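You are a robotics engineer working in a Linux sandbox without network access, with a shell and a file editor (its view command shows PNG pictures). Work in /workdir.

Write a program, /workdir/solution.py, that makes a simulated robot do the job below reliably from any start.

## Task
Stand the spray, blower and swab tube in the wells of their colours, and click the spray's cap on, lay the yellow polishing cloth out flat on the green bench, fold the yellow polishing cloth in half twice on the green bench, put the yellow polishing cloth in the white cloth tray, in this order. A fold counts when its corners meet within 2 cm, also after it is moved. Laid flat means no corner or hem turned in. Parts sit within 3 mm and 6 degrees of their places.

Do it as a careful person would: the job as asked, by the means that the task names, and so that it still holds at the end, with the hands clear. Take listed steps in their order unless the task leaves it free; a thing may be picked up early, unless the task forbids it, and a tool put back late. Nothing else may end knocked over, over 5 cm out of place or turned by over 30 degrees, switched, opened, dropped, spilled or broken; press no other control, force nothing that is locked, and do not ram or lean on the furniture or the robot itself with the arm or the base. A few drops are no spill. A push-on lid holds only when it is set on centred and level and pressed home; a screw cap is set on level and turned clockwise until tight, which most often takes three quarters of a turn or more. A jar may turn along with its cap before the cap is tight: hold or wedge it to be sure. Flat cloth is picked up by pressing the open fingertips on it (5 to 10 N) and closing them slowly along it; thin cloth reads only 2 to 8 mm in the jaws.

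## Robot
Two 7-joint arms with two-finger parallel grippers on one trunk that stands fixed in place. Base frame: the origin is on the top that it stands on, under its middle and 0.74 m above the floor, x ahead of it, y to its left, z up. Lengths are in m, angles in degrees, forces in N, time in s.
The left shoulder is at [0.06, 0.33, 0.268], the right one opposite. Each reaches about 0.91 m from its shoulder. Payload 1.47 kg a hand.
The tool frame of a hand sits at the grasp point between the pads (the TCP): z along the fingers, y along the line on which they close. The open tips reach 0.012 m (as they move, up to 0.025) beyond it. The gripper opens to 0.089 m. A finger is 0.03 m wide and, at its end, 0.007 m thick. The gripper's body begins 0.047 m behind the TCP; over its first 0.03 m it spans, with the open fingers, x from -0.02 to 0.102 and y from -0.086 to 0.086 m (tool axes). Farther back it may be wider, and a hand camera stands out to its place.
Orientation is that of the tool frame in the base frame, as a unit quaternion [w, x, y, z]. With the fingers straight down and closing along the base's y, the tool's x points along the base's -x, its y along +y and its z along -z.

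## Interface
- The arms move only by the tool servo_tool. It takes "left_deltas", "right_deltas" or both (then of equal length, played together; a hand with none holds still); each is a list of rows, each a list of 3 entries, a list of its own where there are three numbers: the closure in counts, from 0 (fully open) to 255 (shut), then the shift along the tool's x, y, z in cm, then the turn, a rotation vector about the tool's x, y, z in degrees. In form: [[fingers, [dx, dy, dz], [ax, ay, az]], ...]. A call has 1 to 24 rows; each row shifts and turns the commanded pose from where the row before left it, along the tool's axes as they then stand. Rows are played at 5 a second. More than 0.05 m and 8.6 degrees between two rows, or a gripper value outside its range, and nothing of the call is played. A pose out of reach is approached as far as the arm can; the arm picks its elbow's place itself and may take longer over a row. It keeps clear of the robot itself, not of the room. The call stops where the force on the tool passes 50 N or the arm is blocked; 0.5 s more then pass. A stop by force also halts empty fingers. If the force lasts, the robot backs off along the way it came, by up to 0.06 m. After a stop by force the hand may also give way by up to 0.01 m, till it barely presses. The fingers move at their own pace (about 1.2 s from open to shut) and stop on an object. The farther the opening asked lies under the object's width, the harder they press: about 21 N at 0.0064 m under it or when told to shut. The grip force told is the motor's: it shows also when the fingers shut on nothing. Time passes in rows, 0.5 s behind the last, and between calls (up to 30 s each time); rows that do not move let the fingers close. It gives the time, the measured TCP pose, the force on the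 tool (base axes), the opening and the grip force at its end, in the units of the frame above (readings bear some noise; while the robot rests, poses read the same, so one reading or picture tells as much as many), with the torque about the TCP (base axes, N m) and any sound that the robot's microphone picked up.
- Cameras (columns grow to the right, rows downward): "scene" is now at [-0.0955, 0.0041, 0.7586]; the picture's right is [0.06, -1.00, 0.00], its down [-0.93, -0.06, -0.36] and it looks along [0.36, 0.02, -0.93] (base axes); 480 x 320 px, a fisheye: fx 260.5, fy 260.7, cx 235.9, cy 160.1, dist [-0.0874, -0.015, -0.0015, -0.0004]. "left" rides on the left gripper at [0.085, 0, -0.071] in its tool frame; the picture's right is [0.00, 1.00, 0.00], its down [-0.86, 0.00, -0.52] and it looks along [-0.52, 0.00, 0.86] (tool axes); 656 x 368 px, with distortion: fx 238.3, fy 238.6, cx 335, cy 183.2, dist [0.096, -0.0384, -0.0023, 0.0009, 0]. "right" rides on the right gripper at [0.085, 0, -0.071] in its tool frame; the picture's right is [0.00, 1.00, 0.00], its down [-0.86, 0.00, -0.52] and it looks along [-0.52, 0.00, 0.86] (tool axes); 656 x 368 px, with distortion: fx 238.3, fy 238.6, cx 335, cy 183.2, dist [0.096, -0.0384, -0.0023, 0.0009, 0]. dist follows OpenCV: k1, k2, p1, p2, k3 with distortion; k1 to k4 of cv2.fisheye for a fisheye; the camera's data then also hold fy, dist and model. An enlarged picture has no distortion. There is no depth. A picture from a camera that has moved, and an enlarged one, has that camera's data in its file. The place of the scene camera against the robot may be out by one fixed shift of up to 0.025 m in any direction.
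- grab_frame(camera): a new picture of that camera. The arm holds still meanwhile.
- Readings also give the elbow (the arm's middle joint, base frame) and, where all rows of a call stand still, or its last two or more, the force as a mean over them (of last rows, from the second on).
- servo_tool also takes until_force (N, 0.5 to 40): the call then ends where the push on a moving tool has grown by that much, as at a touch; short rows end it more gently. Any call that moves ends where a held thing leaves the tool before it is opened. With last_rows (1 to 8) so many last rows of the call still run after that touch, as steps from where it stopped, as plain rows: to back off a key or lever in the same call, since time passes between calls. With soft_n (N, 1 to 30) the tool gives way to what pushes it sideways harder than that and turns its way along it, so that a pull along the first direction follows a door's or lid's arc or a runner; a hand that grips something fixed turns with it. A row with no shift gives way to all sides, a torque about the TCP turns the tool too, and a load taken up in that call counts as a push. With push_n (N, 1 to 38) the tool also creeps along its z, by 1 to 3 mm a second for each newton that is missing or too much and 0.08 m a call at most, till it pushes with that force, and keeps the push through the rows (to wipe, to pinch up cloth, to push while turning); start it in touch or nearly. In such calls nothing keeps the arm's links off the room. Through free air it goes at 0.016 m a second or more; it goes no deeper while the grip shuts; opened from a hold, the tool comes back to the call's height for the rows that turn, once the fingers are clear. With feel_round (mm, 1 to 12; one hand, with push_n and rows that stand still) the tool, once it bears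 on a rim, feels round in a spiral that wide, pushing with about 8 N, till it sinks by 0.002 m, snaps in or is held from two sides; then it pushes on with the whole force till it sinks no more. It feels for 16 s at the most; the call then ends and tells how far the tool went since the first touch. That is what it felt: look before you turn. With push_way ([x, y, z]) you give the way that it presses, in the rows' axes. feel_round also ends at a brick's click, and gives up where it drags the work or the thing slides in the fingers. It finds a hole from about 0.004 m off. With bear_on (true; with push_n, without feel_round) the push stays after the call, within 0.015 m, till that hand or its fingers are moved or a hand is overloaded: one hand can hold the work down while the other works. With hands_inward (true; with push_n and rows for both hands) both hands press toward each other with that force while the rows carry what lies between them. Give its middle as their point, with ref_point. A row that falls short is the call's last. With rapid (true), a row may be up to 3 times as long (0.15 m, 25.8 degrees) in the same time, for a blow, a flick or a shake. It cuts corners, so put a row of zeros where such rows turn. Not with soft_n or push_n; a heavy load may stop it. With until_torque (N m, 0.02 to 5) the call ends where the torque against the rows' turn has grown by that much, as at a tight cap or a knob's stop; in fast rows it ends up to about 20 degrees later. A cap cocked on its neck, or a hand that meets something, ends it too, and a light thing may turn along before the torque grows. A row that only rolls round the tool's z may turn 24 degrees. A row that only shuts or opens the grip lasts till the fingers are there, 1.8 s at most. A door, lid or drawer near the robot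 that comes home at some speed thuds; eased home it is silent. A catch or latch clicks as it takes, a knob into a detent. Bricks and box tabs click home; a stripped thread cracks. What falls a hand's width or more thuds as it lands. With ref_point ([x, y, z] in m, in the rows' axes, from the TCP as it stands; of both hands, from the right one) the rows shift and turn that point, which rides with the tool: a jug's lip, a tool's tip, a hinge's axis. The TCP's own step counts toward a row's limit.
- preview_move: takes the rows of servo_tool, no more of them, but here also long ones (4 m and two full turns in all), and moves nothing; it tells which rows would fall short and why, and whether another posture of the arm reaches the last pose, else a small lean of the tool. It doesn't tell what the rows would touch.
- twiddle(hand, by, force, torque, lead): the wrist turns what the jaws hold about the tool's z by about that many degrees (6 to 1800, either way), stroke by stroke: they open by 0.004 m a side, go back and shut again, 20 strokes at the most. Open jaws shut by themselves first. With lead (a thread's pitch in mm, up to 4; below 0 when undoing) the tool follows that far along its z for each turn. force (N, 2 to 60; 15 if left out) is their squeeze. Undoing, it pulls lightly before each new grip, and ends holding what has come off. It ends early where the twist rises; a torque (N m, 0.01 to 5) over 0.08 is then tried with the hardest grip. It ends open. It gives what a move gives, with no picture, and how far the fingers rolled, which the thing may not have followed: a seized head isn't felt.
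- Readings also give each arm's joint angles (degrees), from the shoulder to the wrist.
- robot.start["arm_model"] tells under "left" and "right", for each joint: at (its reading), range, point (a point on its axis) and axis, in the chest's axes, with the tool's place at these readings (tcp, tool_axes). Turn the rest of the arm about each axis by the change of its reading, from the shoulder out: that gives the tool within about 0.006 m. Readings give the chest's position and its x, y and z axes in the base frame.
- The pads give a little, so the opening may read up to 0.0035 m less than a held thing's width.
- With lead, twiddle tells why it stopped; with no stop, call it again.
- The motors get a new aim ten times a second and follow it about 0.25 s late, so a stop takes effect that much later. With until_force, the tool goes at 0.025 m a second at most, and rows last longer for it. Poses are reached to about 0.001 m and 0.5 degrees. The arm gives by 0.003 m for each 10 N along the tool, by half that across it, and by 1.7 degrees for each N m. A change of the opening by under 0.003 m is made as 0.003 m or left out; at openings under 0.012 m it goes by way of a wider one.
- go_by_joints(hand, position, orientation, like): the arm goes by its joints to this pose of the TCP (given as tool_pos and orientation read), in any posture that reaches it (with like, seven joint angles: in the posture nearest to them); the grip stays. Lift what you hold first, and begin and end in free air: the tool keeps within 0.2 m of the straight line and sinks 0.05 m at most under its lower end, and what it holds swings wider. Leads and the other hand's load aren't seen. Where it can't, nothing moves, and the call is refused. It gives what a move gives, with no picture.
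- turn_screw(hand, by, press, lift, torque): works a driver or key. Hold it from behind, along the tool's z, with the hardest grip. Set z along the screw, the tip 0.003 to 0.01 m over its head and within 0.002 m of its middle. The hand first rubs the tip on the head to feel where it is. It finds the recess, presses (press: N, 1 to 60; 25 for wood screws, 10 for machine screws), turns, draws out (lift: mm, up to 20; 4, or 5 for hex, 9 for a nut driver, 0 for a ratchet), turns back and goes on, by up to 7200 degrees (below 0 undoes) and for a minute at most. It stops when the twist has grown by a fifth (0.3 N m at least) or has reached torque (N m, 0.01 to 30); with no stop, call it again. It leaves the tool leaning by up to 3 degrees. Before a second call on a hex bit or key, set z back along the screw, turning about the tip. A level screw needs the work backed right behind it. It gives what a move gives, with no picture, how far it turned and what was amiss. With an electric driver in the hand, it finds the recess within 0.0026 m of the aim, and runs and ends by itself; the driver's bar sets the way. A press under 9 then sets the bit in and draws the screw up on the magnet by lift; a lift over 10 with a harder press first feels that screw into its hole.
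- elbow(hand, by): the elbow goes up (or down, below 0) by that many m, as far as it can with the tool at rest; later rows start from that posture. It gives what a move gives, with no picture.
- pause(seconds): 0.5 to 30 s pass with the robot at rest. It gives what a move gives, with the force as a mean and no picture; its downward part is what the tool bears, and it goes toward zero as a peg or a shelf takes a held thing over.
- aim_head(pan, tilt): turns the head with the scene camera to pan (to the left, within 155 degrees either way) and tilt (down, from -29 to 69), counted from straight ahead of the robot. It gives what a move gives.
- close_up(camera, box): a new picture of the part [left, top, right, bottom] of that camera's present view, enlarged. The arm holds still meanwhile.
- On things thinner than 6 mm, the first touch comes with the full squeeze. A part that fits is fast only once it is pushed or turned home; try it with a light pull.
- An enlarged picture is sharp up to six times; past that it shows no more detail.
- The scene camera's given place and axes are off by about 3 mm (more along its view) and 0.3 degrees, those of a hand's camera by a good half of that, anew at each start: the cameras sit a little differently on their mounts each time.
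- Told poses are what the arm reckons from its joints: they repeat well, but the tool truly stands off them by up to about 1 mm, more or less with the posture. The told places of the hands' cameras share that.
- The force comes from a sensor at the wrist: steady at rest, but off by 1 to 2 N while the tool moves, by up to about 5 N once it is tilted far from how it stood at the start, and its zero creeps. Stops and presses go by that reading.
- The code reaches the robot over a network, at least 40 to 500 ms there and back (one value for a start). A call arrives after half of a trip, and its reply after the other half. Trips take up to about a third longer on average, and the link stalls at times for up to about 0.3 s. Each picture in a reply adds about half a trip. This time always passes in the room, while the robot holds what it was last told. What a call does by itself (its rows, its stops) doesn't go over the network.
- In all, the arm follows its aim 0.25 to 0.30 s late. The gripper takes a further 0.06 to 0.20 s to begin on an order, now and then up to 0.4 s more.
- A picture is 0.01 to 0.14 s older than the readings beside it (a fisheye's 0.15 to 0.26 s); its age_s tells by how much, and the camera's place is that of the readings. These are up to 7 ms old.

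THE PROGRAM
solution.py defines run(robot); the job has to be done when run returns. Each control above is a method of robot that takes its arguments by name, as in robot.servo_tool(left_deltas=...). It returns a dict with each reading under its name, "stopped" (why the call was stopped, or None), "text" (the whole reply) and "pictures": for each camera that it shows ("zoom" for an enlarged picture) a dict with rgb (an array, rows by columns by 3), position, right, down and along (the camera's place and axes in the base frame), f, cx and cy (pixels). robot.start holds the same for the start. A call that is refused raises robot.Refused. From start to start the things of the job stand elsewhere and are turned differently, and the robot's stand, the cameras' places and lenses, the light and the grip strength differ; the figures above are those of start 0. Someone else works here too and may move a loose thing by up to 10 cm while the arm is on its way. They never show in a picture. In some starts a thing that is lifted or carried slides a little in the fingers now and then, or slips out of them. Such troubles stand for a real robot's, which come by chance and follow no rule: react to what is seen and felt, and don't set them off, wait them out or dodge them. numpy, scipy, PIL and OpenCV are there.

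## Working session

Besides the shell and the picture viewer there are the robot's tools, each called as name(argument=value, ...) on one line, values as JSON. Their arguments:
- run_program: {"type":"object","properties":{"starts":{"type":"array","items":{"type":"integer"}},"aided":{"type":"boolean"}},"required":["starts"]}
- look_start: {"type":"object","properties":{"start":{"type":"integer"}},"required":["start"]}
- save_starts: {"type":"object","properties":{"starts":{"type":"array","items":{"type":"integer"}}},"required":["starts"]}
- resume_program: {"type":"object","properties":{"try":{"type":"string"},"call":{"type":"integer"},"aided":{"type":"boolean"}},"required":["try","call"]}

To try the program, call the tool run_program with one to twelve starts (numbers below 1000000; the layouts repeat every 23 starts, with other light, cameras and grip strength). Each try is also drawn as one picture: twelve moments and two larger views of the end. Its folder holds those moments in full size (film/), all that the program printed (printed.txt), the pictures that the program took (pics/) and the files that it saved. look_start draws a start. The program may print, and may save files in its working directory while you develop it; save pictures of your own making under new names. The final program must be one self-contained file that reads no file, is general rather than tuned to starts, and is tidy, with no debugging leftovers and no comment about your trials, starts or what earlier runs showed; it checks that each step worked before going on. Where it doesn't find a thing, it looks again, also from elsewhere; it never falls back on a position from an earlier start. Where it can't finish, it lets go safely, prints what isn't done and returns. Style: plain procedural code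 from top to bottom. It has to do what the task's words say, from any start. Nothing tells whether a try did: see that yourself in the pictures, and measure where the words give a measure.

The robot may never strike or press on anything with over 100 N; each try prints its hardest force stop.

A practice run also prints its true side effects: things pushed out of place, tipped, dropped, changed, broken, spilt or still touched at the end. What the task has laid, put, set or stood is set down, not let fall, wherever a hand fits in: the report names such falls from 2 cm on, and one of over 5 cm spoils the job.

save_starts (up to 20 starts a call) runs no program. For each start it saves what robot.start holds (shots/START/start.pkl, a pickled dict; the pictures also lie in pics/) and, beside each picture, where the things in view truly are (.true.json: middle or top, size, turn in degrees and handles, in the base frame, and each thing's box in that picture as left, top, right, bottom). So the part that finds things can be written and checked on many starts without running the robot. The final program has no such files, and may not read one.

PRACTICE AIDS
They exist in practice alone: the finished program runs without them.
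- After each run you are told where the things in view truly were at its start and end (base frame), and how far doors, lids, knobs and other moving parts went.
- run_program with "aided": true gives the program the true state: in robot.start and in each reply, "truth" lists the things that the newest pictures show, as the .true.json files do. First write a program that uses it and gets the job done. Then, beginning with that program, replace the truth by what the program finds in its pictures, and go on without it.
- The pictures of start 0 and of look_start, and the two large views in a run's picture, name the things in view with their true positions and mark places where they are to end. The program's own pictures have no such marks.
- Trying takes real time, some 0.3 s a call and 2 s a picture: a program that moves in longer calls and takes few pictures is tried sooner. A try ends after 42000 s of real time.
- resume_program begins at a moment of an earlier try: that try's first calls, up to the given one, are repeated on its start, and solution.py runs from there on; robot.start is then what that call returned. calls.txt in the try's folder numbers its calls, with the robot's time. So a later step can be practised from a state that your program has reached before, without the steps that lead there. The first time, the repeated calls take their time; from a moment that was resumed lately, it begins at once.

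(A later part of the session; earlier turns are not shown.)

```bash
cd /workdir && sed -n '/^def look_at_cloth/,$p' src/e_cloth.py | tail -n +12
```

```text
def corner_near(picture, guess, u, v, z=0.003):
    """The corner within 4 cm of a guess whose hems run off along u and v, or None."""
    steps = np.arange(-0.04, 0.1, 0.001)
    grid = at_height(guess, z) + steps[:, None, None] * u + steps[:, None] * v
    yellow, bench = (sample(picture["colour"][name], project(picture, grid)) for name in ("yellow", "bench"))
    bench = np.maximum(bench, grid[..., 0] > free_area()[1])
    borders = [np.maximum(np.gradient(yellow, axis=axis), 0) * ndimage.maximum_filter(bench, 11) for axis in (0, 1)]
    runs = [np.cumsum(ndimage.gaussian_filter1d(border, 2, axis), 1 - axis) for axis, border in enumerate(borders)]
    hems = np.array([runs[0][:80, 50:130] - runs[0][:80, 5:85], runs[1][50:130, :80] - runs[1][5:85, :80]])
    best = np.unravel_index(np.argmax(np.sqrt(np.maximum(hems, 0)).sum(0)), (80, 80))
    return at_height(grid[best], 0) if hems[:, best[0], best[1]].min() > 1.2 else None


def line_through(points):
    """The middle and the direction of a run of points, and how far they stray from that line."""
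    middle = points.mean(0)
    way = np.linalg.svd(points - middle, full_matrices=False)[2][0]
    return middle, way * np.sign(way @ (points[-1] - points[0])), np.std((points - middle) @ cross(UP, way))


def find_tips(points):
    """The jutting spots of an outline, each with the ways of its two edges and how much it is like a true corner."""
    ahead, behind = np.roll(points, -8, 0) - points, points - np.roll(points, 8, 0)
    bend = np.degrees(np.arctan2(np.cross(behind, ahead)[:, 2], (behind * ahead).sum(1)))
    tips = []
    for index in np.flatnonzero((bend > 35) & (bend == ndimage.maximum_filter1d(bend, 19, mode="wrap"))):
        (_, onward, stray_a), (_, back, stray_b) = (
            line_through(points.take(index + way * np.arange(3, 19), 0, mode="wrap")) for way in (1, -1))
        angle = angle_about(UP, onward, back) % 360
        worth = (ramp(-abs(angle - 88), -50, -12) * (0.4 + 0.6 * ramp(bend[index], 45, 75))
                 * (0.5 + 0.5 * ramp(-max(stray_a, stray_b), -0.002, -0.0006)))
        tips.append(dict(index=index, point=points[index], onward=onward, back=back, angle=angle, worth=worth))
    return tips


def fit_rectangle(points):
    """The corners of the four-sided figure whose sides follow the outline best, counterclockwise."""
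    corners = np.c_[cv2.boxPoints(cv2.minAreaRect(np.float32(points[:, :2]))), np.zeros(4)]
    corners = corners if area_of(corners) > 0 else corners[::-1]
    sides = []
    for a, b in zip(corners, np.roll(corners, -1, 0)):
        along, depth = (points - a) @ (b - a) / norm(b - a) ** 2, (points - a) @ cross(UP, unit(b - a))
        edge = points[(np.abs(along - 0.5) < 0.42) & (depth < 0.045)]
        if len(edge) < 10:
            return corners
        sides.append(line_through(edge[np.argsort(edge @ (b - a))]))
    return np.array([a + u * cross(b - a, v)[2] / cross(u, v)[2]
                     for (a, u, _), (b, v, _) in zip(sides[-1:] + sides, sides)])


def shape_of(points):
    """The corners of the outline's rectangle, its sides' lengths, and how far the outline strays from it."""
    corners = fit_rectangle(points)
    polygon = np.float32(corners[:, :2])
    stray = max(abs(cv2.pointPolygonTest(polygon, point[:2].tolist(), True)) for point in points)
    missing = max(norm(points - corner).min() for corner in corners)
    return corners, norm(np.roll(corners, -1, 0) - corners), max(stray, missing)


def unevenness(points, sides=CLOTH):
    """How far an outline is from a rectangle with these sides."""
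    _, found, stray = shape_of(points)
    return max(stray, np.abs(np.sort(found) - np.repeat(sides, 2)).max())


def hems_of(corners):
    """The sides of a rectangle, each as a pair of tips."""
    tips = [dict(point=corners[k], onward=unit(corners[k - 3] - corners[k]), back=unit(corners[k - 1] - corners[k]))
            for k in range(4)]
    return list(zip(tips, tips[1:] + tips))


# ---------------------------------------------------------------- holding the cloth

PINCH = 0.036          # the opening with which flat cloth is pinched
OFF_HEM = 0.044        # how far inside a hem the inner finger stands then, so that the outer one bears on the hem
OFF_TIP = 0.037        # how far from a corner a hem is pinched to spread the cloth
OFF_CORNER = 0.025     # and to fold it
LOWER_LAG = 0.21       # how far the lower hem trails the hands when half of the cloth has been laid


def tips_of(hand):
    return pose_of(hand)[0] + FINGER_REACH * pose_of(hand)[1][:, 2]


def tips_at(point, axes):
    """The pose in which the shut fingertips are over a point, their lowest edge at its height."""
    return point - FINGER_REACH * axes[:, 2] + (0.015 * abs(axes[2, 0]) + 0.007 * abs(axes[2, 1])) * UP, axes


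def pinned(tip, axes, width, toward):
    """The pose in which one fingertip is at a point, and the other lies width away on the side of toward."""
    return tip - finger_reach(width) * axes[:, 2] + width / 2 * np.sign(axes[:, 1] @ toward) * axes[:, 1], axes


def leaning(hand, tips, yaw):
    """The pose with the fingertips at a point, the fingers as nearly straight down as the arm's reach allows."""
    out = at_height(tips - shoulder(hand), 0)
    reach = np.clip(norm(out), 0.235 + 0.42 * tips[2], 0.07 + np.sqrt(0.615**2 - tips[2] ** 2))
    lean = np.degrees(np.arcsin(np.clip((reach - norm(out)) / 0.247, -0.9, 0.9)))
    return tips_at(tips, turn(cross(UP, unit(out)), lean) @ downward(yaw))


def aloft(hand, pose):
    return leaning(hand, at_height(pose[0], TRAVEL_Z - 0.02), yaw_of(pose[1][:, 0]))


def arm_spheres(hand, pose):
    easy = posture(hand, pose)
    links = [link_spheres(shoulder(hand), easy[1]), link_spheres(easy[1], easy[2])] if easy else []
    return np.vstack([hand_spheres(pose, PINCH), *links])


def gap_between_arms(poses):
    a, b = (arm_spheres(hand, poses[hand]) for hand in HANDS)
    return (norm(a[:, None, :3] - b[:, :3]) - a[:, None, 3] - b[:, 3]).min()


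def is_clear(waypoints):
    """Whether the hands can go through waypoints in easy postures, clear of each other and of the bench's things."""
    posts, alone = bench_posts(), len(waypoints[0]) == 1
    for hand in waypoints[0]:
        if clearance(hand, [point[hand] for point in waypoints], PINCH, posts, alone=alone) < 0.004:
            return False
    return alone or all(gap_between_arms({hand: between(a[hand], b[hand], share) for hand in HANDS}) > 0.025
                        for a, b in zip(waypoints, waypoints[1:]) for share in (0.25, 0.5, 0.75, 1))


def poses_at(grips, middle, yaw, half):
    """The poses of hands that hold the cloth on a line; grips tells each hand's end of it and its own turn from it."""
    return {hand: leaning(hand, middle + end * half * heading(yaw), yaw + own) for hand, (end, own) in grips.items()}


def through(grips, stations):
    """Waypoints through stations (middle, yaw, half), close enough together to follow their curve."""
    waypoints = []
    for a, b in zip(stations, stations[1:]):
        swept = wrap(b[1] - a[1])
        count = 1 + int(max(norm(b[0] - a[0]) / 0.07, abs(swept) / 15))
        waypoints += [poses_at(grips, a[0] + share * (b[0] - a[0]), a[1] + share * swept, a[2] + share * (b[2] - a[2]))
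                      for share in np.arange(count) / count]
    return waypoints + [poses_at(grips, *stations[-1])]


def landing(hem, way):
    """The points through which the fingertips bring a held hem down on a point, facing the yaw way."""
    profile = ((0.03, 0.04), (-0.005, 0.022), (-0.004, 0.013), (0, 0.005))
    return [hem - (OFF_HEM + behind) * heading(way) + z * UP for behind, z in profile]


def laying(grips, half, way, length, hem):
    """The waypoints that draw hanging cloth along the yaw way till its held hem lies at a point, or None.

    Its lower edge is first swept flat over the bench, lest it roll under."""
    near, _, right, _ = free_area()
    hang = length - OFF_HEM
    for run_up in (0.1, 0.07, 0.04, 0.01, -0.02):
        profile = ((run_up + 0.04, hang + 0.022), (run_up + 0.02, hang + 0.005), (0.2 * run_up - 0.03, hang - 0.04))
        points = [hem - (length + behind) * heading(way) + z * UP for behind, z in profile] + landing(hem, way)
        waypoints = through(grips, [(point, way + 90, half) for point in points])
        if points[0][0] > near + 0.02 and points[0][1] > right + half and is_clear(waypoints):
            return waypoints
    return None


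def lower_hem():
    """The middle of the place for the lower hem: along x, up to the far edge, where the left hand can get under it."""
    _, far, right, _ = free_area()
    return vec(far - 0.018 - CLOTH[1] / 2, max(right + 0.08, far - 0.555), 0)


def laying_half(grips, half, way, back):
    """The waypoints that sweep the lower half of the hanging cloth onto the bench, underside up, and then turn back
    over it through the points back; or None."""
    hang = CLOTH[0] - OFF_HEM
    profile = ((-0.08, hang + 0.02), (0.075, hang - 0.03), (LOWER_LAG, 0.09))
    points = [lower_hem() - ahead * heading(way) + z * UP for ahead, z in profile] + back
    waypoints = through(grips, [(point, way + 90, half) for point in points])
    return waypoints if is_clear(waypoints) else None


def descent(poses):
    """The waypoints in which the hands come down to these poses from travel height, one after the other."""
    return [{hand: pose if k < down else aloft(hand, pose) for k, (hand, pose) in enumerate(poses.items())}
            for down in range(len(poses) + 1)]


def lifting(grips, middle, yaw, half, hung, way):
    """The waypoints that lift a held edge to the point hung, turned to face along the yaw way."""
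    return through(grips, [(at_height(middle, 0.3 * hung[2]), yaw, half),
                           (at_height(middle, min(hung[2], 0.24)), yaw, half), (hung, way + 90, half)])


def plan_hold(spots, way, hung, lay, halves=()):
    """How hands can pinch their spots, hang the cloth at the point hung and lay it down facing the yaw way, or None.

    A spot is (point, way of the held edge, end of that edge); lay(grips, half, way) plans the laying."""
    (first, edge, _), (last, _, _) = (pick(spots.values(), key=lambda spot: spot[2]) for pick in (min, max))
    middle, yaw, half = (first + last) / 2, yaw_of(last - first if len(spots) == 2 else edge), norm(last - first) / 2
    for turns in itertools.product((0, 180), repeat=len(spots)):
        grips = {hand: (spots[hand][2], own) for hand, own in zip(spots, turns)}
        poses = {hand: pinned(point + 0.003 * UP, downward(yaw_of(edge) + grips[hand][1]), PINCH, cross(edge, UP))
                 for hand, (point, edge, _) in spots.items()}
        lift = lifting(grips, middle, yaw, half, hung, way)
        if is_clear(descent(poses) + lift) and all(lay(grips, max(half, wide), way) for wide in halves or [half]):
            return dict(spots=spots, poses=poses, grips=grips, lift=lift, hung=hung, half=half, way=way, lay=lay)
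    return None


def first_plan(plans):
    plan = next(filter(None, plans), None)
    if plan is None:
        raise Trouble("there is no room to take the cloth")
    return plan


def has_cloth(hands):
    return all(reading(hand, "width") > THICKNESS for hand in hands)


def hover_over(poses):
    """Brings the hands to travel height over these poses."""
    for count, hand in enumerate(sorted(poses)):
        (swing if count else send_alone)(hand, aloft(hand, poses[hand]))


def touch_down(hand, pose):
    """Brings the shut fingertips down to a pose."""
    hover_over({hand: pose})
    state["opening"][hand] = 0
    move({hand: shifted(pose, 0.03 * UP)})
    glide({hand: pose}, step=0.007)


def pinch(hand, point, out, yaw, width=PINCH):
    """Pins the cloth at a point with one finger, and sweeps the other up to it from the side of out.

    Returns whether it has taken cloth."""
    def pose(opening, z):
        return pinned(at_height(point, z), downward(yaw), opening, out)
    state["opening"][hand] = width
    move({hand: pose(width, 0.04)}, step=0.03)
    set_opening([hand], width)
    glide({hand: pose(width, 0.012)}, {hand: pose(width, 0.003)}, step=0.007)
    play({hand: [pose_of(hand)] * 4}, push_n=7, bear_on=True)
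    z, openings = pose_of(hand)[0][2] - pose(width, 0)[0][2], np.r_[np.linspace(width, 0.012, 9), [0] * 4]
    play({hand: [pose(opening, z) for opening in openings]}, openings, push_n=7)
    if reading(hand, "width") > 1.8 * THICKNESS:
        return True
    let_go([hand], out)
    return False


def draw(waypoints, step=0.025):
    """Carries the cloth through waypoints, and makes sure that the hands still have it."""
    raise_elbows(waypoints[0])
    move(*waypoints, step=step)
    if not has_cloth(waypoints[0]):
        raise Trouble("the cloth slipped from the fingers")


def higher(hands, z):
    return {hand: shifted(pose_of(hand), z * UP) for hand in hands}


def nearer(poses, distance):
    """The hands' poses, each shifted toward the other by this distance, or by less where the arms would meet."""
    if len(poses) == 1:
        return poses
    across = unit(at_height(poses["right"][0] - poses["left"][0], 0))
    distance = min(distance, gap_between_arms(poses) / 2 - 0.007)
    return {hand: shifted(pose, SIDE[hand] * distance * across) for hand, pose in poses.items()}


def let_go(hands, way, opening=PINCH + 0.003):
    """Draws the leading fingers away; where the hands are level and low, pressed down to smooth the pinch out.

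    Then lifts the hands a little, nearer together lest the cloth cling to them."""
    widths = np.r_[[0] * 3, np.linspace(0.012, opening, 9), [opening] * 2]
    for hand in hands:
        tips, axes = tips_of(hand), pose_of(hand)[1]
        press = dict(push_n=5) if tips[2] < 0.01 and abs(axes[2, 1]) < 0.02 else {}
        play({hand: [shifted(pinned(tips, axes, width, way), (not press) * width * abs(axes[2, 1]) * UP)
                     for width in widths]}, widths, **press)
    glide(higher(hands, 0.005), nearer(higher(hands, 0.035), 0.012), step=0.01)


def lift_off(hands):
    """Takes the empty hands up to travel height, and feels whether the cloth still ties them together."""
    for _ in range(3):
        set_opening(hands, 0.05)
        raise_elbows(hands)
        glide(nearer({hand: aloft(hand, pose_of(hand)) for hand in hands}, 0.015))
        if len(hands) == 1 or not glide(nearer(higher(hands, 0), -0.045), step=0.01, until_force=5):
            return
        glide(nearer(higher(hands, -0.12), 0.045), step=0.02)
    raise Trouble("the cloth clings to the fingers")


def set_down(hands):
    """Takes empty hands out of the way, lowers whatever cloth the others still hold to the bench, and lets go."""
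    near, far, right, left = free_area()
    holding = [hand for hand in hands if has_cloth([hand]) and state["opening"][hand] == 0]
    empty = [hand for hand in hands if hand not in holding]
    if empty:
        set_opening(empty, PINCH)
    for hand in empty:
        park(hand)
    if holding:
        middle = np.mean([tips_of(hand) for hand in holding], 0)
        shift = np.clip(middle, (near + 0.2, right + 0.12 * len(holding), 0.012), (far - 0.15, left - 0.2, 0.012))
        shift = (shift - middle) * (1 if middle[2] > 0.05 else UP)
        poses = {hand: leaning(hand, tips_of(hand) + shift, yaw_of(pose_of(hand)[1][:, 0])) for hand in holding}
        glide(nearer(poses, 0.01), step=0.03)
        let_go(holding, np.zeros(3))
        lift_off(holding)


def stretch(grips, middle, yaw, half):
    """Draws the hands apart till the cloth between them is taut. Returns half their distance."""
    apart = [poses_at(grips, middle, yaw, wider) for wider in np.linspace(half, 0.235, 8)]
    if not glide(*apart, step=0.01, until_force=2.5):
        raise Trouble("the cloth slipped from the fingers")
    return norm(tips_of("left") - tips_of("right")) / 2


# ---------------------------------------------------------------- spreading the cloth

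def corner_pinch(tip, end, inset=OFF_TIP):
    """Where to pinch a tip at the first (-1) or the last (1) end of a hem, and that hem's counterclockwise way."""
    hem = tip["onward"] if end < 0 else -tip["back"]
    return tip["point"] - end * inset * hem + OFF_HEM * cross(UP, hem), hem, end


def rank_pairs(points, released):
    """Pairs of tips in counterclockwise order, with first those most likely to be the two ends of one hem."""
    ranked = []
    for a, b in itertools.permutations(find_tips(points), 2):
        chord = b["point"] - a["point"]
        edge = points.take(range(a["index"], b["index"] + len(points) * (b["index"] < a["index"])), 0, mode="wrap")
        if norm(chord) > 0.23 and len(edge) < 0.56 * len(points):
            straight = ramp(-np.abs((edge - a["point"]) @ cross(UP, unit(chord))).max(), -0.06, -0.015)
            side = max(ramp(-abs(norm(chord) - length + 0.008), -0.05, -0.015) for length in CLOTH)
            again = sum(any(norm(tip["point"] - spot) < 0.09 for spot in released) for tip in (a, b))
            ranked.append((a["worth"] + b["worth"] + side * (0.4 + 0.6 * straight) + 2 * min(norm(chord), 0.42)
                           - (0, 0.2, 0.9 if share_open(points) > 0.65 else np.inf)[again], a, b))
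    ranked.sort(key=lambda pair: -pair[0])
    return [(a, b) for worth, a, b in ranked if worth > max(1.3, ranked[0][0] - 0.7)]


def spreading(grips, half, way):
    """The waypoints that lay the whole cloth down along the yaw way, or None."""
    _, far, right, left = free_area()
    width = 2 * (half + OFF_TIP)
    length = np.interp(width, (0.1, 0.3, 0.35, 0.4, 0.46), (0.43, CLOTH[1], CLOTH[0], CLOTH[0], 0.24))
    middle = vec(far - 0.03 - (max(width, 0.32) if way % 180 else length) / 2, (right + left) / 2 - 0.01, 0)
    return laying(grips, half, way, length, middle + length / 2 * heading(way))


def spread_plans(points, released, afresh):
    """Ways to take the cloth, the best first: by two tips, else by one, which draws it out for the next round.

    With afresh, cloth that is still doubled is taken by one tip. It is always laid down with the outer fingers
    leading, so that its hem is not left turned in."""
    _, _, right, left = free_area()
    hung = vec(0.4, (right + left) / 2 - 0.04, 0.34)
    pairs = [] if afresh and share_open(points) < 0.65 else rank_pairs(points, released)
    for a, b in pairs + (hems_of(fit_rectangle(points)) if share_open(points) > 0.8 else []):
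        options = [({"right": corner_pinch(a, -1), "left": corner_pinch(b, 1)}, 0),
                   ({"left": corner_pinch(a, -1), "right": corner_pinch(b, 1)}, 180)]
        for spots, way in options[::1 if a["point"][1] < b["point"][1] else -1]:
            yield plan_hold(spots, way, hung, spreading, [side / 2 - OFF_TIP for side in CLOTH])
    tips = sorted(find_tips(points), key=lambda tip: -tip["worth"] - 4 * norm(tip["point"] - points.mean(0)))
    for (hand, way), tip, end in itertools.product((("left", 90), ("right", 0), ("right", -90)), tips, (-1, 1)):
        yield plan_hold({hand: corner_pinch(tip, end)}, way, hung + 0.1 * UP, spreading)


def long_hem_plans(points, inset, lay):
    """Ways to take the flat cloth by both ends of a long hem, and to hang it over the place for the lower hem."""
    hems = sorted(hems_of(fit_rectangle(points)), key=lambda hem: -norm(hem[0]["point"] - hem[1]["point"]))[:2]
    hems.sort(key=lambda hem: -hem[0]["onward"] @ [1, -1, 0])
    for (a, b), (first, last) in itertools.product(hems, (HANDS, HANDS[::-1])):
        spots = {first: corner_pinch(a, -1, inset), last: corner_pinch(b, 1, inset)}
        yield plan_hold(spots, -90, lower_hem() + [0, -0.05, CLOTH[0]], lay)


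def turning_over(grips, half, way):
    """The waypoints that lay the lower half underside up and leave its hem bare, to be taken next; or None."""
    return laying_half(grips, half, way, landing(lower_hem() - 0.1 * heading(way), way))


def hang_and_lay(plan):
    """Carries out a plan to take the cloth up and lay it down. Returns where the hands let it go."""
    grips, way, half = plan["grips"], plan["way"], plan["half"]
    hover_over(plan["poses"])
    for hand, (point, hem, _) in plan["spots"].items():
        out, yaw = cross(hem, UP), yaw_of(hem) + grips[hand][1]
        if not (pinch(hand, point, out, yaw) or pinch(hand, point + 0.008 * out, out, yaw, PINCH + 0.006)):
            raise Trouble("the fingers missed the cloth")
    draw(plan["lift"])
    half = half and stretch(grips, plan["hung"], way + 90, half)
    draw(first_plan(plan["lay"](grips, half + more, way) for more in (0, 0.002, 0.004)))
    released = [at_height(tips_of(hand), 0) for hand in grips]
    let_go(grips, heading(way))
    lift_off(grips)
    return released


def shortfall(corner):
    """How far the cloth falls short of a corner, seen from straight above: from aside, a curl would hide it."""
    asides = (0, 50, -50, 100, -100, 150, -150)
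    for off, hand, tilt, aside in itertools.product((0.001, 0.04, 0.08, 0.2), HANDS, (10, 30), asides):
        axes = downward(yaw_of(corner - shoulder(hand)) + aside, tilt)
        above = corner + 0.34 * UP - axes @ state["mount"]["right"]["position"]
        pose = unfolded(hand, (above, axes))
        if norm(pose[0] - above) < off and clearance(hand, [pose], OPEN, bench_posts()) > 0.01:
            look_from(hand, pose)
            points = cloth_outline(close_up(hand, corner + np.c_[0.1 * CIRCLE, 0 * CIRCLE[:, 0]]))
            if points is not None:
                return norm(points - corner).min()
    raise Trouble("a corner of the cloth could not be seen")


def stroke_out(tip, short):
    """Pins the cloth inside a dog-ear with one finger, and strokes the dog-ear open with the other."""
    out, depth = -unit(tip["onward"] + tip["back"]), min(2 * short + 0.018, 0.07)
    for hand, own in itertools.product(HANDS, (90, -90)):
        pose = tips_at(tip["point"] - depth * out + 0.004 * UP, downward(yaw_of(out) + own))
        if is_clear([{hand: shifted(pose, depth * out)}, {hand: pose}, {hand: aloft(hand, pose)}]):
            touch_down(hand, pose)
            let_go([hand], out, depth + 0.004)
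            return


def smooth_corner(tip, limit):
    """Strokes a corner out if it is turned in. Returns whether it lies flat now."""
    for _ in range(2):
        short = shortfall(tip["point"])
        if short < limit:
            return True
        stroke_out(tip, short)
    return shortfall(tip["point"]) < limit


def spread_cloth(next_plans):
    """Lays the cloth out flat, and turns it over where something stays turned under.

    Returns the first of next_plans(outline), the ways to take it up from there."""
    released, near_misses = [], 0
    for count in range(20):
        points, turn_over = look_at_cloth(), False
        if unevenness(points) < 0.03:
            leeway = 0.001 * min(near_misses, 4)
            smooth = all([smooth_corner(tip, 0.009 + leeway / 2) for tip, _ in hems_of(fit_rectangle(points))])
            points = look_at_cloth()
            if smooth and unevenness(points) < 0.012 + leeway and any(next_plans(points)):
                return first_plan(next_plans(points))
            near_misses += 1
            turn_over = not smooth or near_misses % 4 == 0
        plan = first_plan(itertools.chain(long_hem_plans(points, OFF_TIP, turning_over) if turn_over else [],
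                                          spread_plans(points, released, afresh=count % 7 == 6)))
        try:
            released = hang_and_lay(plan)
        except Trouble:
            released = [point for point, _, _ in plan["spots"].values()]
            set_down(plan["grips"])
    raise Trouble("the cloth could not be laid out flat")
```

```bash
cd /workdir && cat src/f_fold.py; cat dev/tops.py; python3 dev/tops.py runs/097_start127 m.png
```

```text
# ---------------------------------------------------------------- the first fold

def take_corner(hand, spot, own):
    """Looks at a corner of the flat cloth from close by, and scoops up its hem beside it."""
    point, hem, end = spot
    out = cross(hem, UP)
    for _ in range(3):
        move({hand: leaning(hand, at_height(point, 0.09), yaw_of(hem) + own)})
        guess = point + end * OFF_CORNER * hem + OFF_HEM * out
        corner = corner_near(photograph(hand), guess, -end * hem, -out)
        if corner is None or norm(at_height(corner - guess, 0)) > 0.025:
            raise Trouble("the cloth's corner is not where it was")
        if pinch(hand, point + at_height(corner - guess, 0), out, yaw_of(hem) + own):
            return
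    raise Trouble("the fingers missed the cloth")


def laying_over(grips, half, middle, yaw):
    """The waypoints that bring the held hem down on the lower hem, which runs through middle along yaw."""
    points = [middle - 0.1 * heading(yaw - 90) + 0.075 * UP] + landing(middle + 0.002 * heading(yaw - 90), yaw - 90)
    return through(grips, [(point, yaw, half) for point in points])


def turning_back(grips, half, way):
    """The waypoints that lay the lower half and stop where its corners are in sight, or None."""
    back = [lower_hem() - ahead * heading(way) + z * UP for ahead, z in ((0.15, 0.087), (0.1, 0.075))]
    return laying_half(grips, half, way, back) if is_clear(laying_over(grips, half, lower_hem(), way + 90)) else None


def fold_plans(points):
    return long_hem_plans(points, OFF_CORNER, turning_back)


def fold_lengthwise(plan):
    """Hangs the flat cloth by a long hem, lays its lower half on the bench, and lays the upper half back over that."""
    grips, way = plan["grips"], plan["way"]
    hover_over(plan["poses"])
    for hand, (_, own) in grips.items():
        take_corner(hand, plan["spots"][hand], own)
    first, last = (tips_of(hand) for hand in grips)
    half = max(norm(last - first) / 2 - 0.001, CLOTH[1] / 2 - OFF_CORNER - 0.004)
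    draw(lifting(grips, (first + last) / 2, yaw_of(last - first), half, plan["hung"], way))
    draw(first_plan([turning_back(grips, half, way)]))
    along = heading(way + 90)
    first, last = (corner_near(photograph(hand), lower_hem() + end * (half + OFF_CORNER) * along, -end * along,
                               -heading(way), 0.002) for hand, (end, _) in grips.items())
    if first is None or last is None or abs(norm(last - first) - CLOTH[1]) > 0.025:
        raise Trouble("the cloth's lower half did not lie flat")
    draw(laying_over(grips, half, (first + last) / 2, yaw_of(last - first)), step=0.015)
    let_go(grips, heading(yaw_of(last - first) - 90))
    lift_off(grips)


# ---------------------------------------------------------------- the second fold

OVERHANG = 0.019       # how far the strip is slid over the bench's edge, to be taken by its faces
OFF_SIDE = 0.07        # how far from its open corner the strip's end is taken
IN_JAWS = 0.011        # and how far from that end


def insist(is_neat):
    """Gives up a fold that is not neat, unless this is the last attempt."""
    doubt = "the cloth's corners may not meet"
    if not is_neat and state["attempts"]:
        raise Trouble(doubt)
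    if not is_neat and doubt not in state["doubts"]:
        state["doubts"].append(doubt)


def check_outline(points, layers):
    insist(unevenness(points, (CLOTH[0] / 2 + 0.002, 2.05 * CLOTH[1] / layers)) < 0.018)


def look_at_folded(layers):
    """The corners of the folded cloth, counterclockwise from the near open one. Makes sure that its outline is neat."""
    points = look_at_cloth(("left", (lower_hem() + [0.12, 0.07, 0.3], downward(0, 10))))
    check_outline(points, layers)
    corners = fit_rectangle(points)
    return np.roll(corners, -np.argmin(corners @ [1, 1, 0]), 0) * [1, 1, 0]


def border_inside(corners, index, depth):
    """The strongest step in brightness deeper than this inside a corner, as the border of a short top layer makes."""
    corner = corners[index] + 0.003 * UP
    way = unit(unit(corners[index - 1] - corner) + unit(corners[index - 3] - corner))
    picture = close_up("left", corner + 0.015 * way + np.c_[0.035 * CIRCLE, 0 * CIRCLE[:, 0]], 2)
    light = cv2.GaussianBlur(np.log(picture["rgb"][..., :2].sum(2, dtype=np.float32) + 1), (0, 0), picture["f"] / 650)
    middles, steps = corner + np.arange(depth, 0.04, 0.0005)[:, None, None] * way, []
    for aside in range(-45, 46, 15):
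        across = turn(UP, aside) @ way
        lines = middles + np.linspace(-0.007, 0.007, 21)[:, None] * cross(UP, across)
        outer, inner = (sample(light, project(picture, lines + s * 0.0008 * across)).mean(1) for s in (-1, 1))
        steps.append((inner - outer).max())
    return max(steps)


def check_fold(layers):
    """Makes sure that the top layer reaches the corners under it. Returns the folded cloth's corners."""
    corners = look_at_folded(layers)
    for index in (0, 1) if layers == 2 else (1,):
        insist(border_inside(corners, index, 0.016 if layers == 2 else 0.026) < 0.035)
    return corners


def bench_edge(picture, y):
    """Where the bench's far edge is in x, as a picture shows it on both sides of y."""
    x, across = np.meshgrid(free_area()[1] + np.arange(-0.03, 0.03, 0.0005), y + np.linspace(-0.2, 0.2, 41))
    bench = sample(picture["colour"]["bench"], project(picture, np.stack([x, across, 0 * x], -1)))
    clear = (bench[:, :20].min(1) > 0.5) & (bench[:, -20:].max(1) < 0.5)
    if clear.sum() < 3:
        raise Trouble("the bench's edge was not found")
    return x[0, 0] + 0.0005 * np.median((bench[clear] > 0.3).sum(1))


def slide(corners, distance, inside):
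    """Slides the folded cloth along its first crease, by a fingertip that far inside it."""
    along = unit(corners[2] - corners[3])
    spot = (corners[2] - (0.025 + max(distance, 0.02)) * along if distance > 0 else corners[3] + 0.07 * along)
    pose = tips_at(spot - inside * cross(UP, along) + 0.004 * UP, downward(yaw_of(along) - 90))
    touch_down("left", pose)
    play({"left": [shifted(pose, share * distance * along) for share in np.r_[0, 0, np.linspace(0, 1, 11)]]}, push_n=3)
    glide({"left": shifted(pose_of("left"), 0.04 * UP)}, step=0.02)


def end_pose(tip, along, lean, width=0):
    """The pose in which the left hand leans out along the strip, with its far fingertip at a point."""
    return pinned(tip, turn(cross(UP, along), lean) @ downward(yaw_of(along) - 90), width, -along)


def end_route(origin, along, stations):
    """Waypoints for a held end through stations (ahead of origin, height, lean), leaning less where reach is short."""
    return [{"left": first_plan(pose for pose in (end_pose(origin + ahead * along + z * UP, along, less)
                                                  for less in range(lean, -60, -3))
                                if all(posture("left", shifted(pose, more * along)) for more in (0, 0.01)))}
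            for ahead, z, lean in stations]


def far_end(corners):
    """Where the folded cloth's far end is to be taken, the cloth's way along, and how far it overhangs the edge."""
    along = unit(corners[1] - corners[0] + corners[2] - corners[3])
    end = corners[1] + OFF_SIDE * unit(corners[2] - corners[1])
    return end, along, (end[0] - state["edge"]) / along[0]


def left_at_edge(corners):
    """Whether cloth still lies at the bench's edge, now that the end has been lifted."""
    x, y = np.meshgrid(state["edge"] + np.arange(-0.01, 0.025, 0.002), np.linspace(corners[1][1], corners[2][1], 40))
    picture = photograph("left")
    return (sample(picture["colour"]["yellow"], project(picture, np.stack([x, y, 0 * x], -1))) > 0.45).mean() > 0.12


def clamp_end(corners, layers, bite):
    """Raises a finger under the overhanging end, shuts the other on it and lifts. Returns whether all layers came."""
    end, along, _ = far_end(corners)
    spot = end - bite * along

    def path(lean):
        deep = 0.007 - 0.086 * np.sin(np.radians(lean))
        return [{"left": end_pose(spot + out * along + z * UP, along, lean, 0.086)}
                for out, z in ((0.031, 0.03), (0.031, deep), (0.002, deep), (0, -0.008), (0, 0.002))]
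    lean = first_plan(lean for lean in (25, 22, 19, 16) if all(posture("left", way["left"]) for way in path(lean)))
    hover_over(path(lean)[0])
    state["opening"]["left"] = 0.086
    move(path(lean)[0])
    move(path(lean)[1], step=0.012)
    move(*path(lean)[2:], step=0.005)
    widths = np.r_[np.linspace(0.086, 0.036, 5), np.linspace(0.032, 0.012, 6), [0] * 4]
    heights = np.interp(widths, (0.012, 0.034, 0.086), (0.009, 0.004, 0.002))
    play({"left": [end_pose(spot + z * UP, along, lean, width) for z, width in zip(heights, widths)]}, widths)
    if -0.7 < reading("left", "width") / THICKNESS - layers < 3.5:
        move(*end_route(spot, along, ((-0.01, 0.035, 20), (-0.045, 0.07, 15))), step=0.02)
        if not left_at_edge(corners):
            return True
        move(*end_route(spot, along, ((-0.01, 0.035, 20), (0, 0.006, 25))), step=0.015)
    let_go(["left"], along)
    return False


def take_end(corners, layers):
    """Slides the folded cloth over the bench's edge and takes all layers of that end.

    An end that hangs over too far, or that the fingers missed, is first drawn back to straighten it. After a miss
    it is taken deeper, since some layers may end short. Returns the cloth's corners and how deep it is held."""
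    state["edge"], misses = bench_edge(photograph("left"), corners[1][1]), 0
    for _ in range(14):
        overhang, deeper = far_end(corners)[2], misses % 3 > 0
        short = OVERHANG + 0.003 * deeper - overhang
        if 0.004 > short > -0.005:
            bite = min(IN_JAWS + 0.006 * deeper, overhang - 0.004)
            if clamp_end(corners, layers, bite):
                return corners, bite
            misses += 1
        slide(corners, short + 0.001 if short >= 0.004 else -0.035, 0.012 if layers == 2 else CLOTH[0] / 4)
        corners = look_at_folded(layers)
    raise Trouble("the folded cloth's end could not be taken")


def fold_crosswise(corners):
    """Hangs the strip by its far end, draws the other end up over the bench's edge, and lays the held end on that.

    So all four corners come to lie by the edge, where the packet can be taken by them."""
    corners, bite = take_end(corners, 2)
    origin, along, hang = vec(state["edge"], far_end(corners)[0][1], 0), heading(0), CLOTH[1] - bite - 0.003
    lag = hang - 0.005
    draw(end_route(origin, along, (
        (-0.06, 0.11, 10), (-0.15, 0.28, 0), (-0.15, hang + 0.03, 0), (0.04, hang + 0.025, 0), (0.04, hang - 0.04, 0),
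        (-0.03, hang - 0.055, 0), (-0.15, 0.22, -10), (0.07 - lag, 0.09, -15), (0.02 - lag, 0.05, -15),
        (-lag, 0.05, -15), (0.04 - lag, 0.075, -10), (-0.22, 0.088, 0), (-0.12, 0.075, 12), (-0.07, 0.055, 20))))
    corner = corner_near(photograph("left"), origin + [-0.007, -OFF_SIDE, 0], -along, cross(UP, along))
    if corner is None or norm(corner - origin - [-0.007, -OFF_SIDE, 0]) > 0.036:
        raise Trouble("the strip's lower half did not lie well")
    goal = corner + [-bite - 0.006, OFF_SIDE, 0]
    draw(end_route(goal, along, ((-0.014, 0.04, 22), (0.002, 0.024, 25), (0, 0.008, 25))), step=0.015)
    let_go(["left"], along)


# ---------------------------------------------------------------- stowing the cloth

def look_at_tray():
    """Finds the tray anew. Returns the outline of the cloth, where that is in view."""
    x, y, _ = state["tray"]
    picture = look_from("right", (vec(x + 0.07, y, 0.26), downward(0, 5)))
    tray = find_tray(picture)
    state["tray"] = state["tray"] if tray is None else tray
    return cloth_outline(picture, TRAY_FLOOR + 0.004)


def stow_cloth(corners):
    """Takes the packet by the end where its corners are, so that they stay together, and lays it in the tray."""
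    corners, bite = take_end(corners, 4)
    end, along, _ = far_end(corners)
    start = end - bite * along
    hang = ((start - corners) @ along).max()
    x, y, yaw = state["tray"]
    way = heading(wrap(2 * yaw) / 2)
    goal = vec(x, y, TRAY_FLOOR) + turn(UP, yaw_of(way) - yaw_of(along)) @ (start - corners.mean(0) - 0.01 * along)
    draw(end_route(start, along, ((-0.06, 0.14, 0), (-0.12, hang + 0.05, 0)))
         + end_route(goal, way, ((-hang, hang + 0.05, 0), (-hang, hang + 0.005, 0), (0.05 - hang, hang - 0.03, 0),
                                 (-0.04, 0.08, 10), (-0.003, 0.035, 20), (0, 0.007, 25))), step=0.02)
    let_go(["left"], way, 0.022)


def check_stowed():
    """Makes sure that the packet lies in the tray, and is still neat."""
    points = look_at_tray()
    x, y, yaw = state["tray"]
    if points is None or np.any(np.abs((points - [x, y, 0]) @ turn(UP, yaw))[:, :2] > TRAY_HALF[:2]):
        raise Trouble("the cloth does not lie in the tray")
    check_outline(points, 4)
# usage: tops.py rundir out [from to]  : top views of the cloth from the zoom pictures of a clean run
exec(open('/workdir/dev/off.py').read())
import json,re
d=sys.argv[1]; lo,hi=(int(sys.argv[3]),int(sys.argv[4])) if len(sys.argv)>3 else (0,99999)
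V=[]
for f in sorted(glob.glob(d+'/pics/*_zoom.json'),key=lambda f:int(os.path.basename(f).split('_')[0])):
    n=int(os.path.basename(f).split('_')[0]); j=json.load(open(f))
    if not lo<=n<=hi: continue
    p=dict(position=vec(*j['position']),axes=np.array([j['right'],j['down'],j['along']]),f=j.get('f',j.get('fx')),cx=j['cx'],cy=j['cy'],dist=np.zeros(5)); p['fy']=j.get('fy',p['f'])
    if abs(p['axes'][0][1]+1)>.01 or p['position'][2]<.33 or p['f']>940: continue
    im=cv2.imread(f[:-5]+'.png'); x,y=np.mgrid[.65:.11:-.003,.47:-.16:-.003]
    t=np.ascontiguousarray(sample(np.float32(im),project(p,np.stack([x,y,0*x+.003],-1))).astype(np.uint8))
    cv2.putText(t,str(n),(2,12),0,.45,(255,255,255),1); V.append(t)
C=7; V+=[0*V[0]]*(-len(V)%C)
cv2.imwrite(sys.argv[2],np.vstack([np.hstack(V[i:i+C]) for i in range(0,len(V),C)])); print(len(V))
35
```

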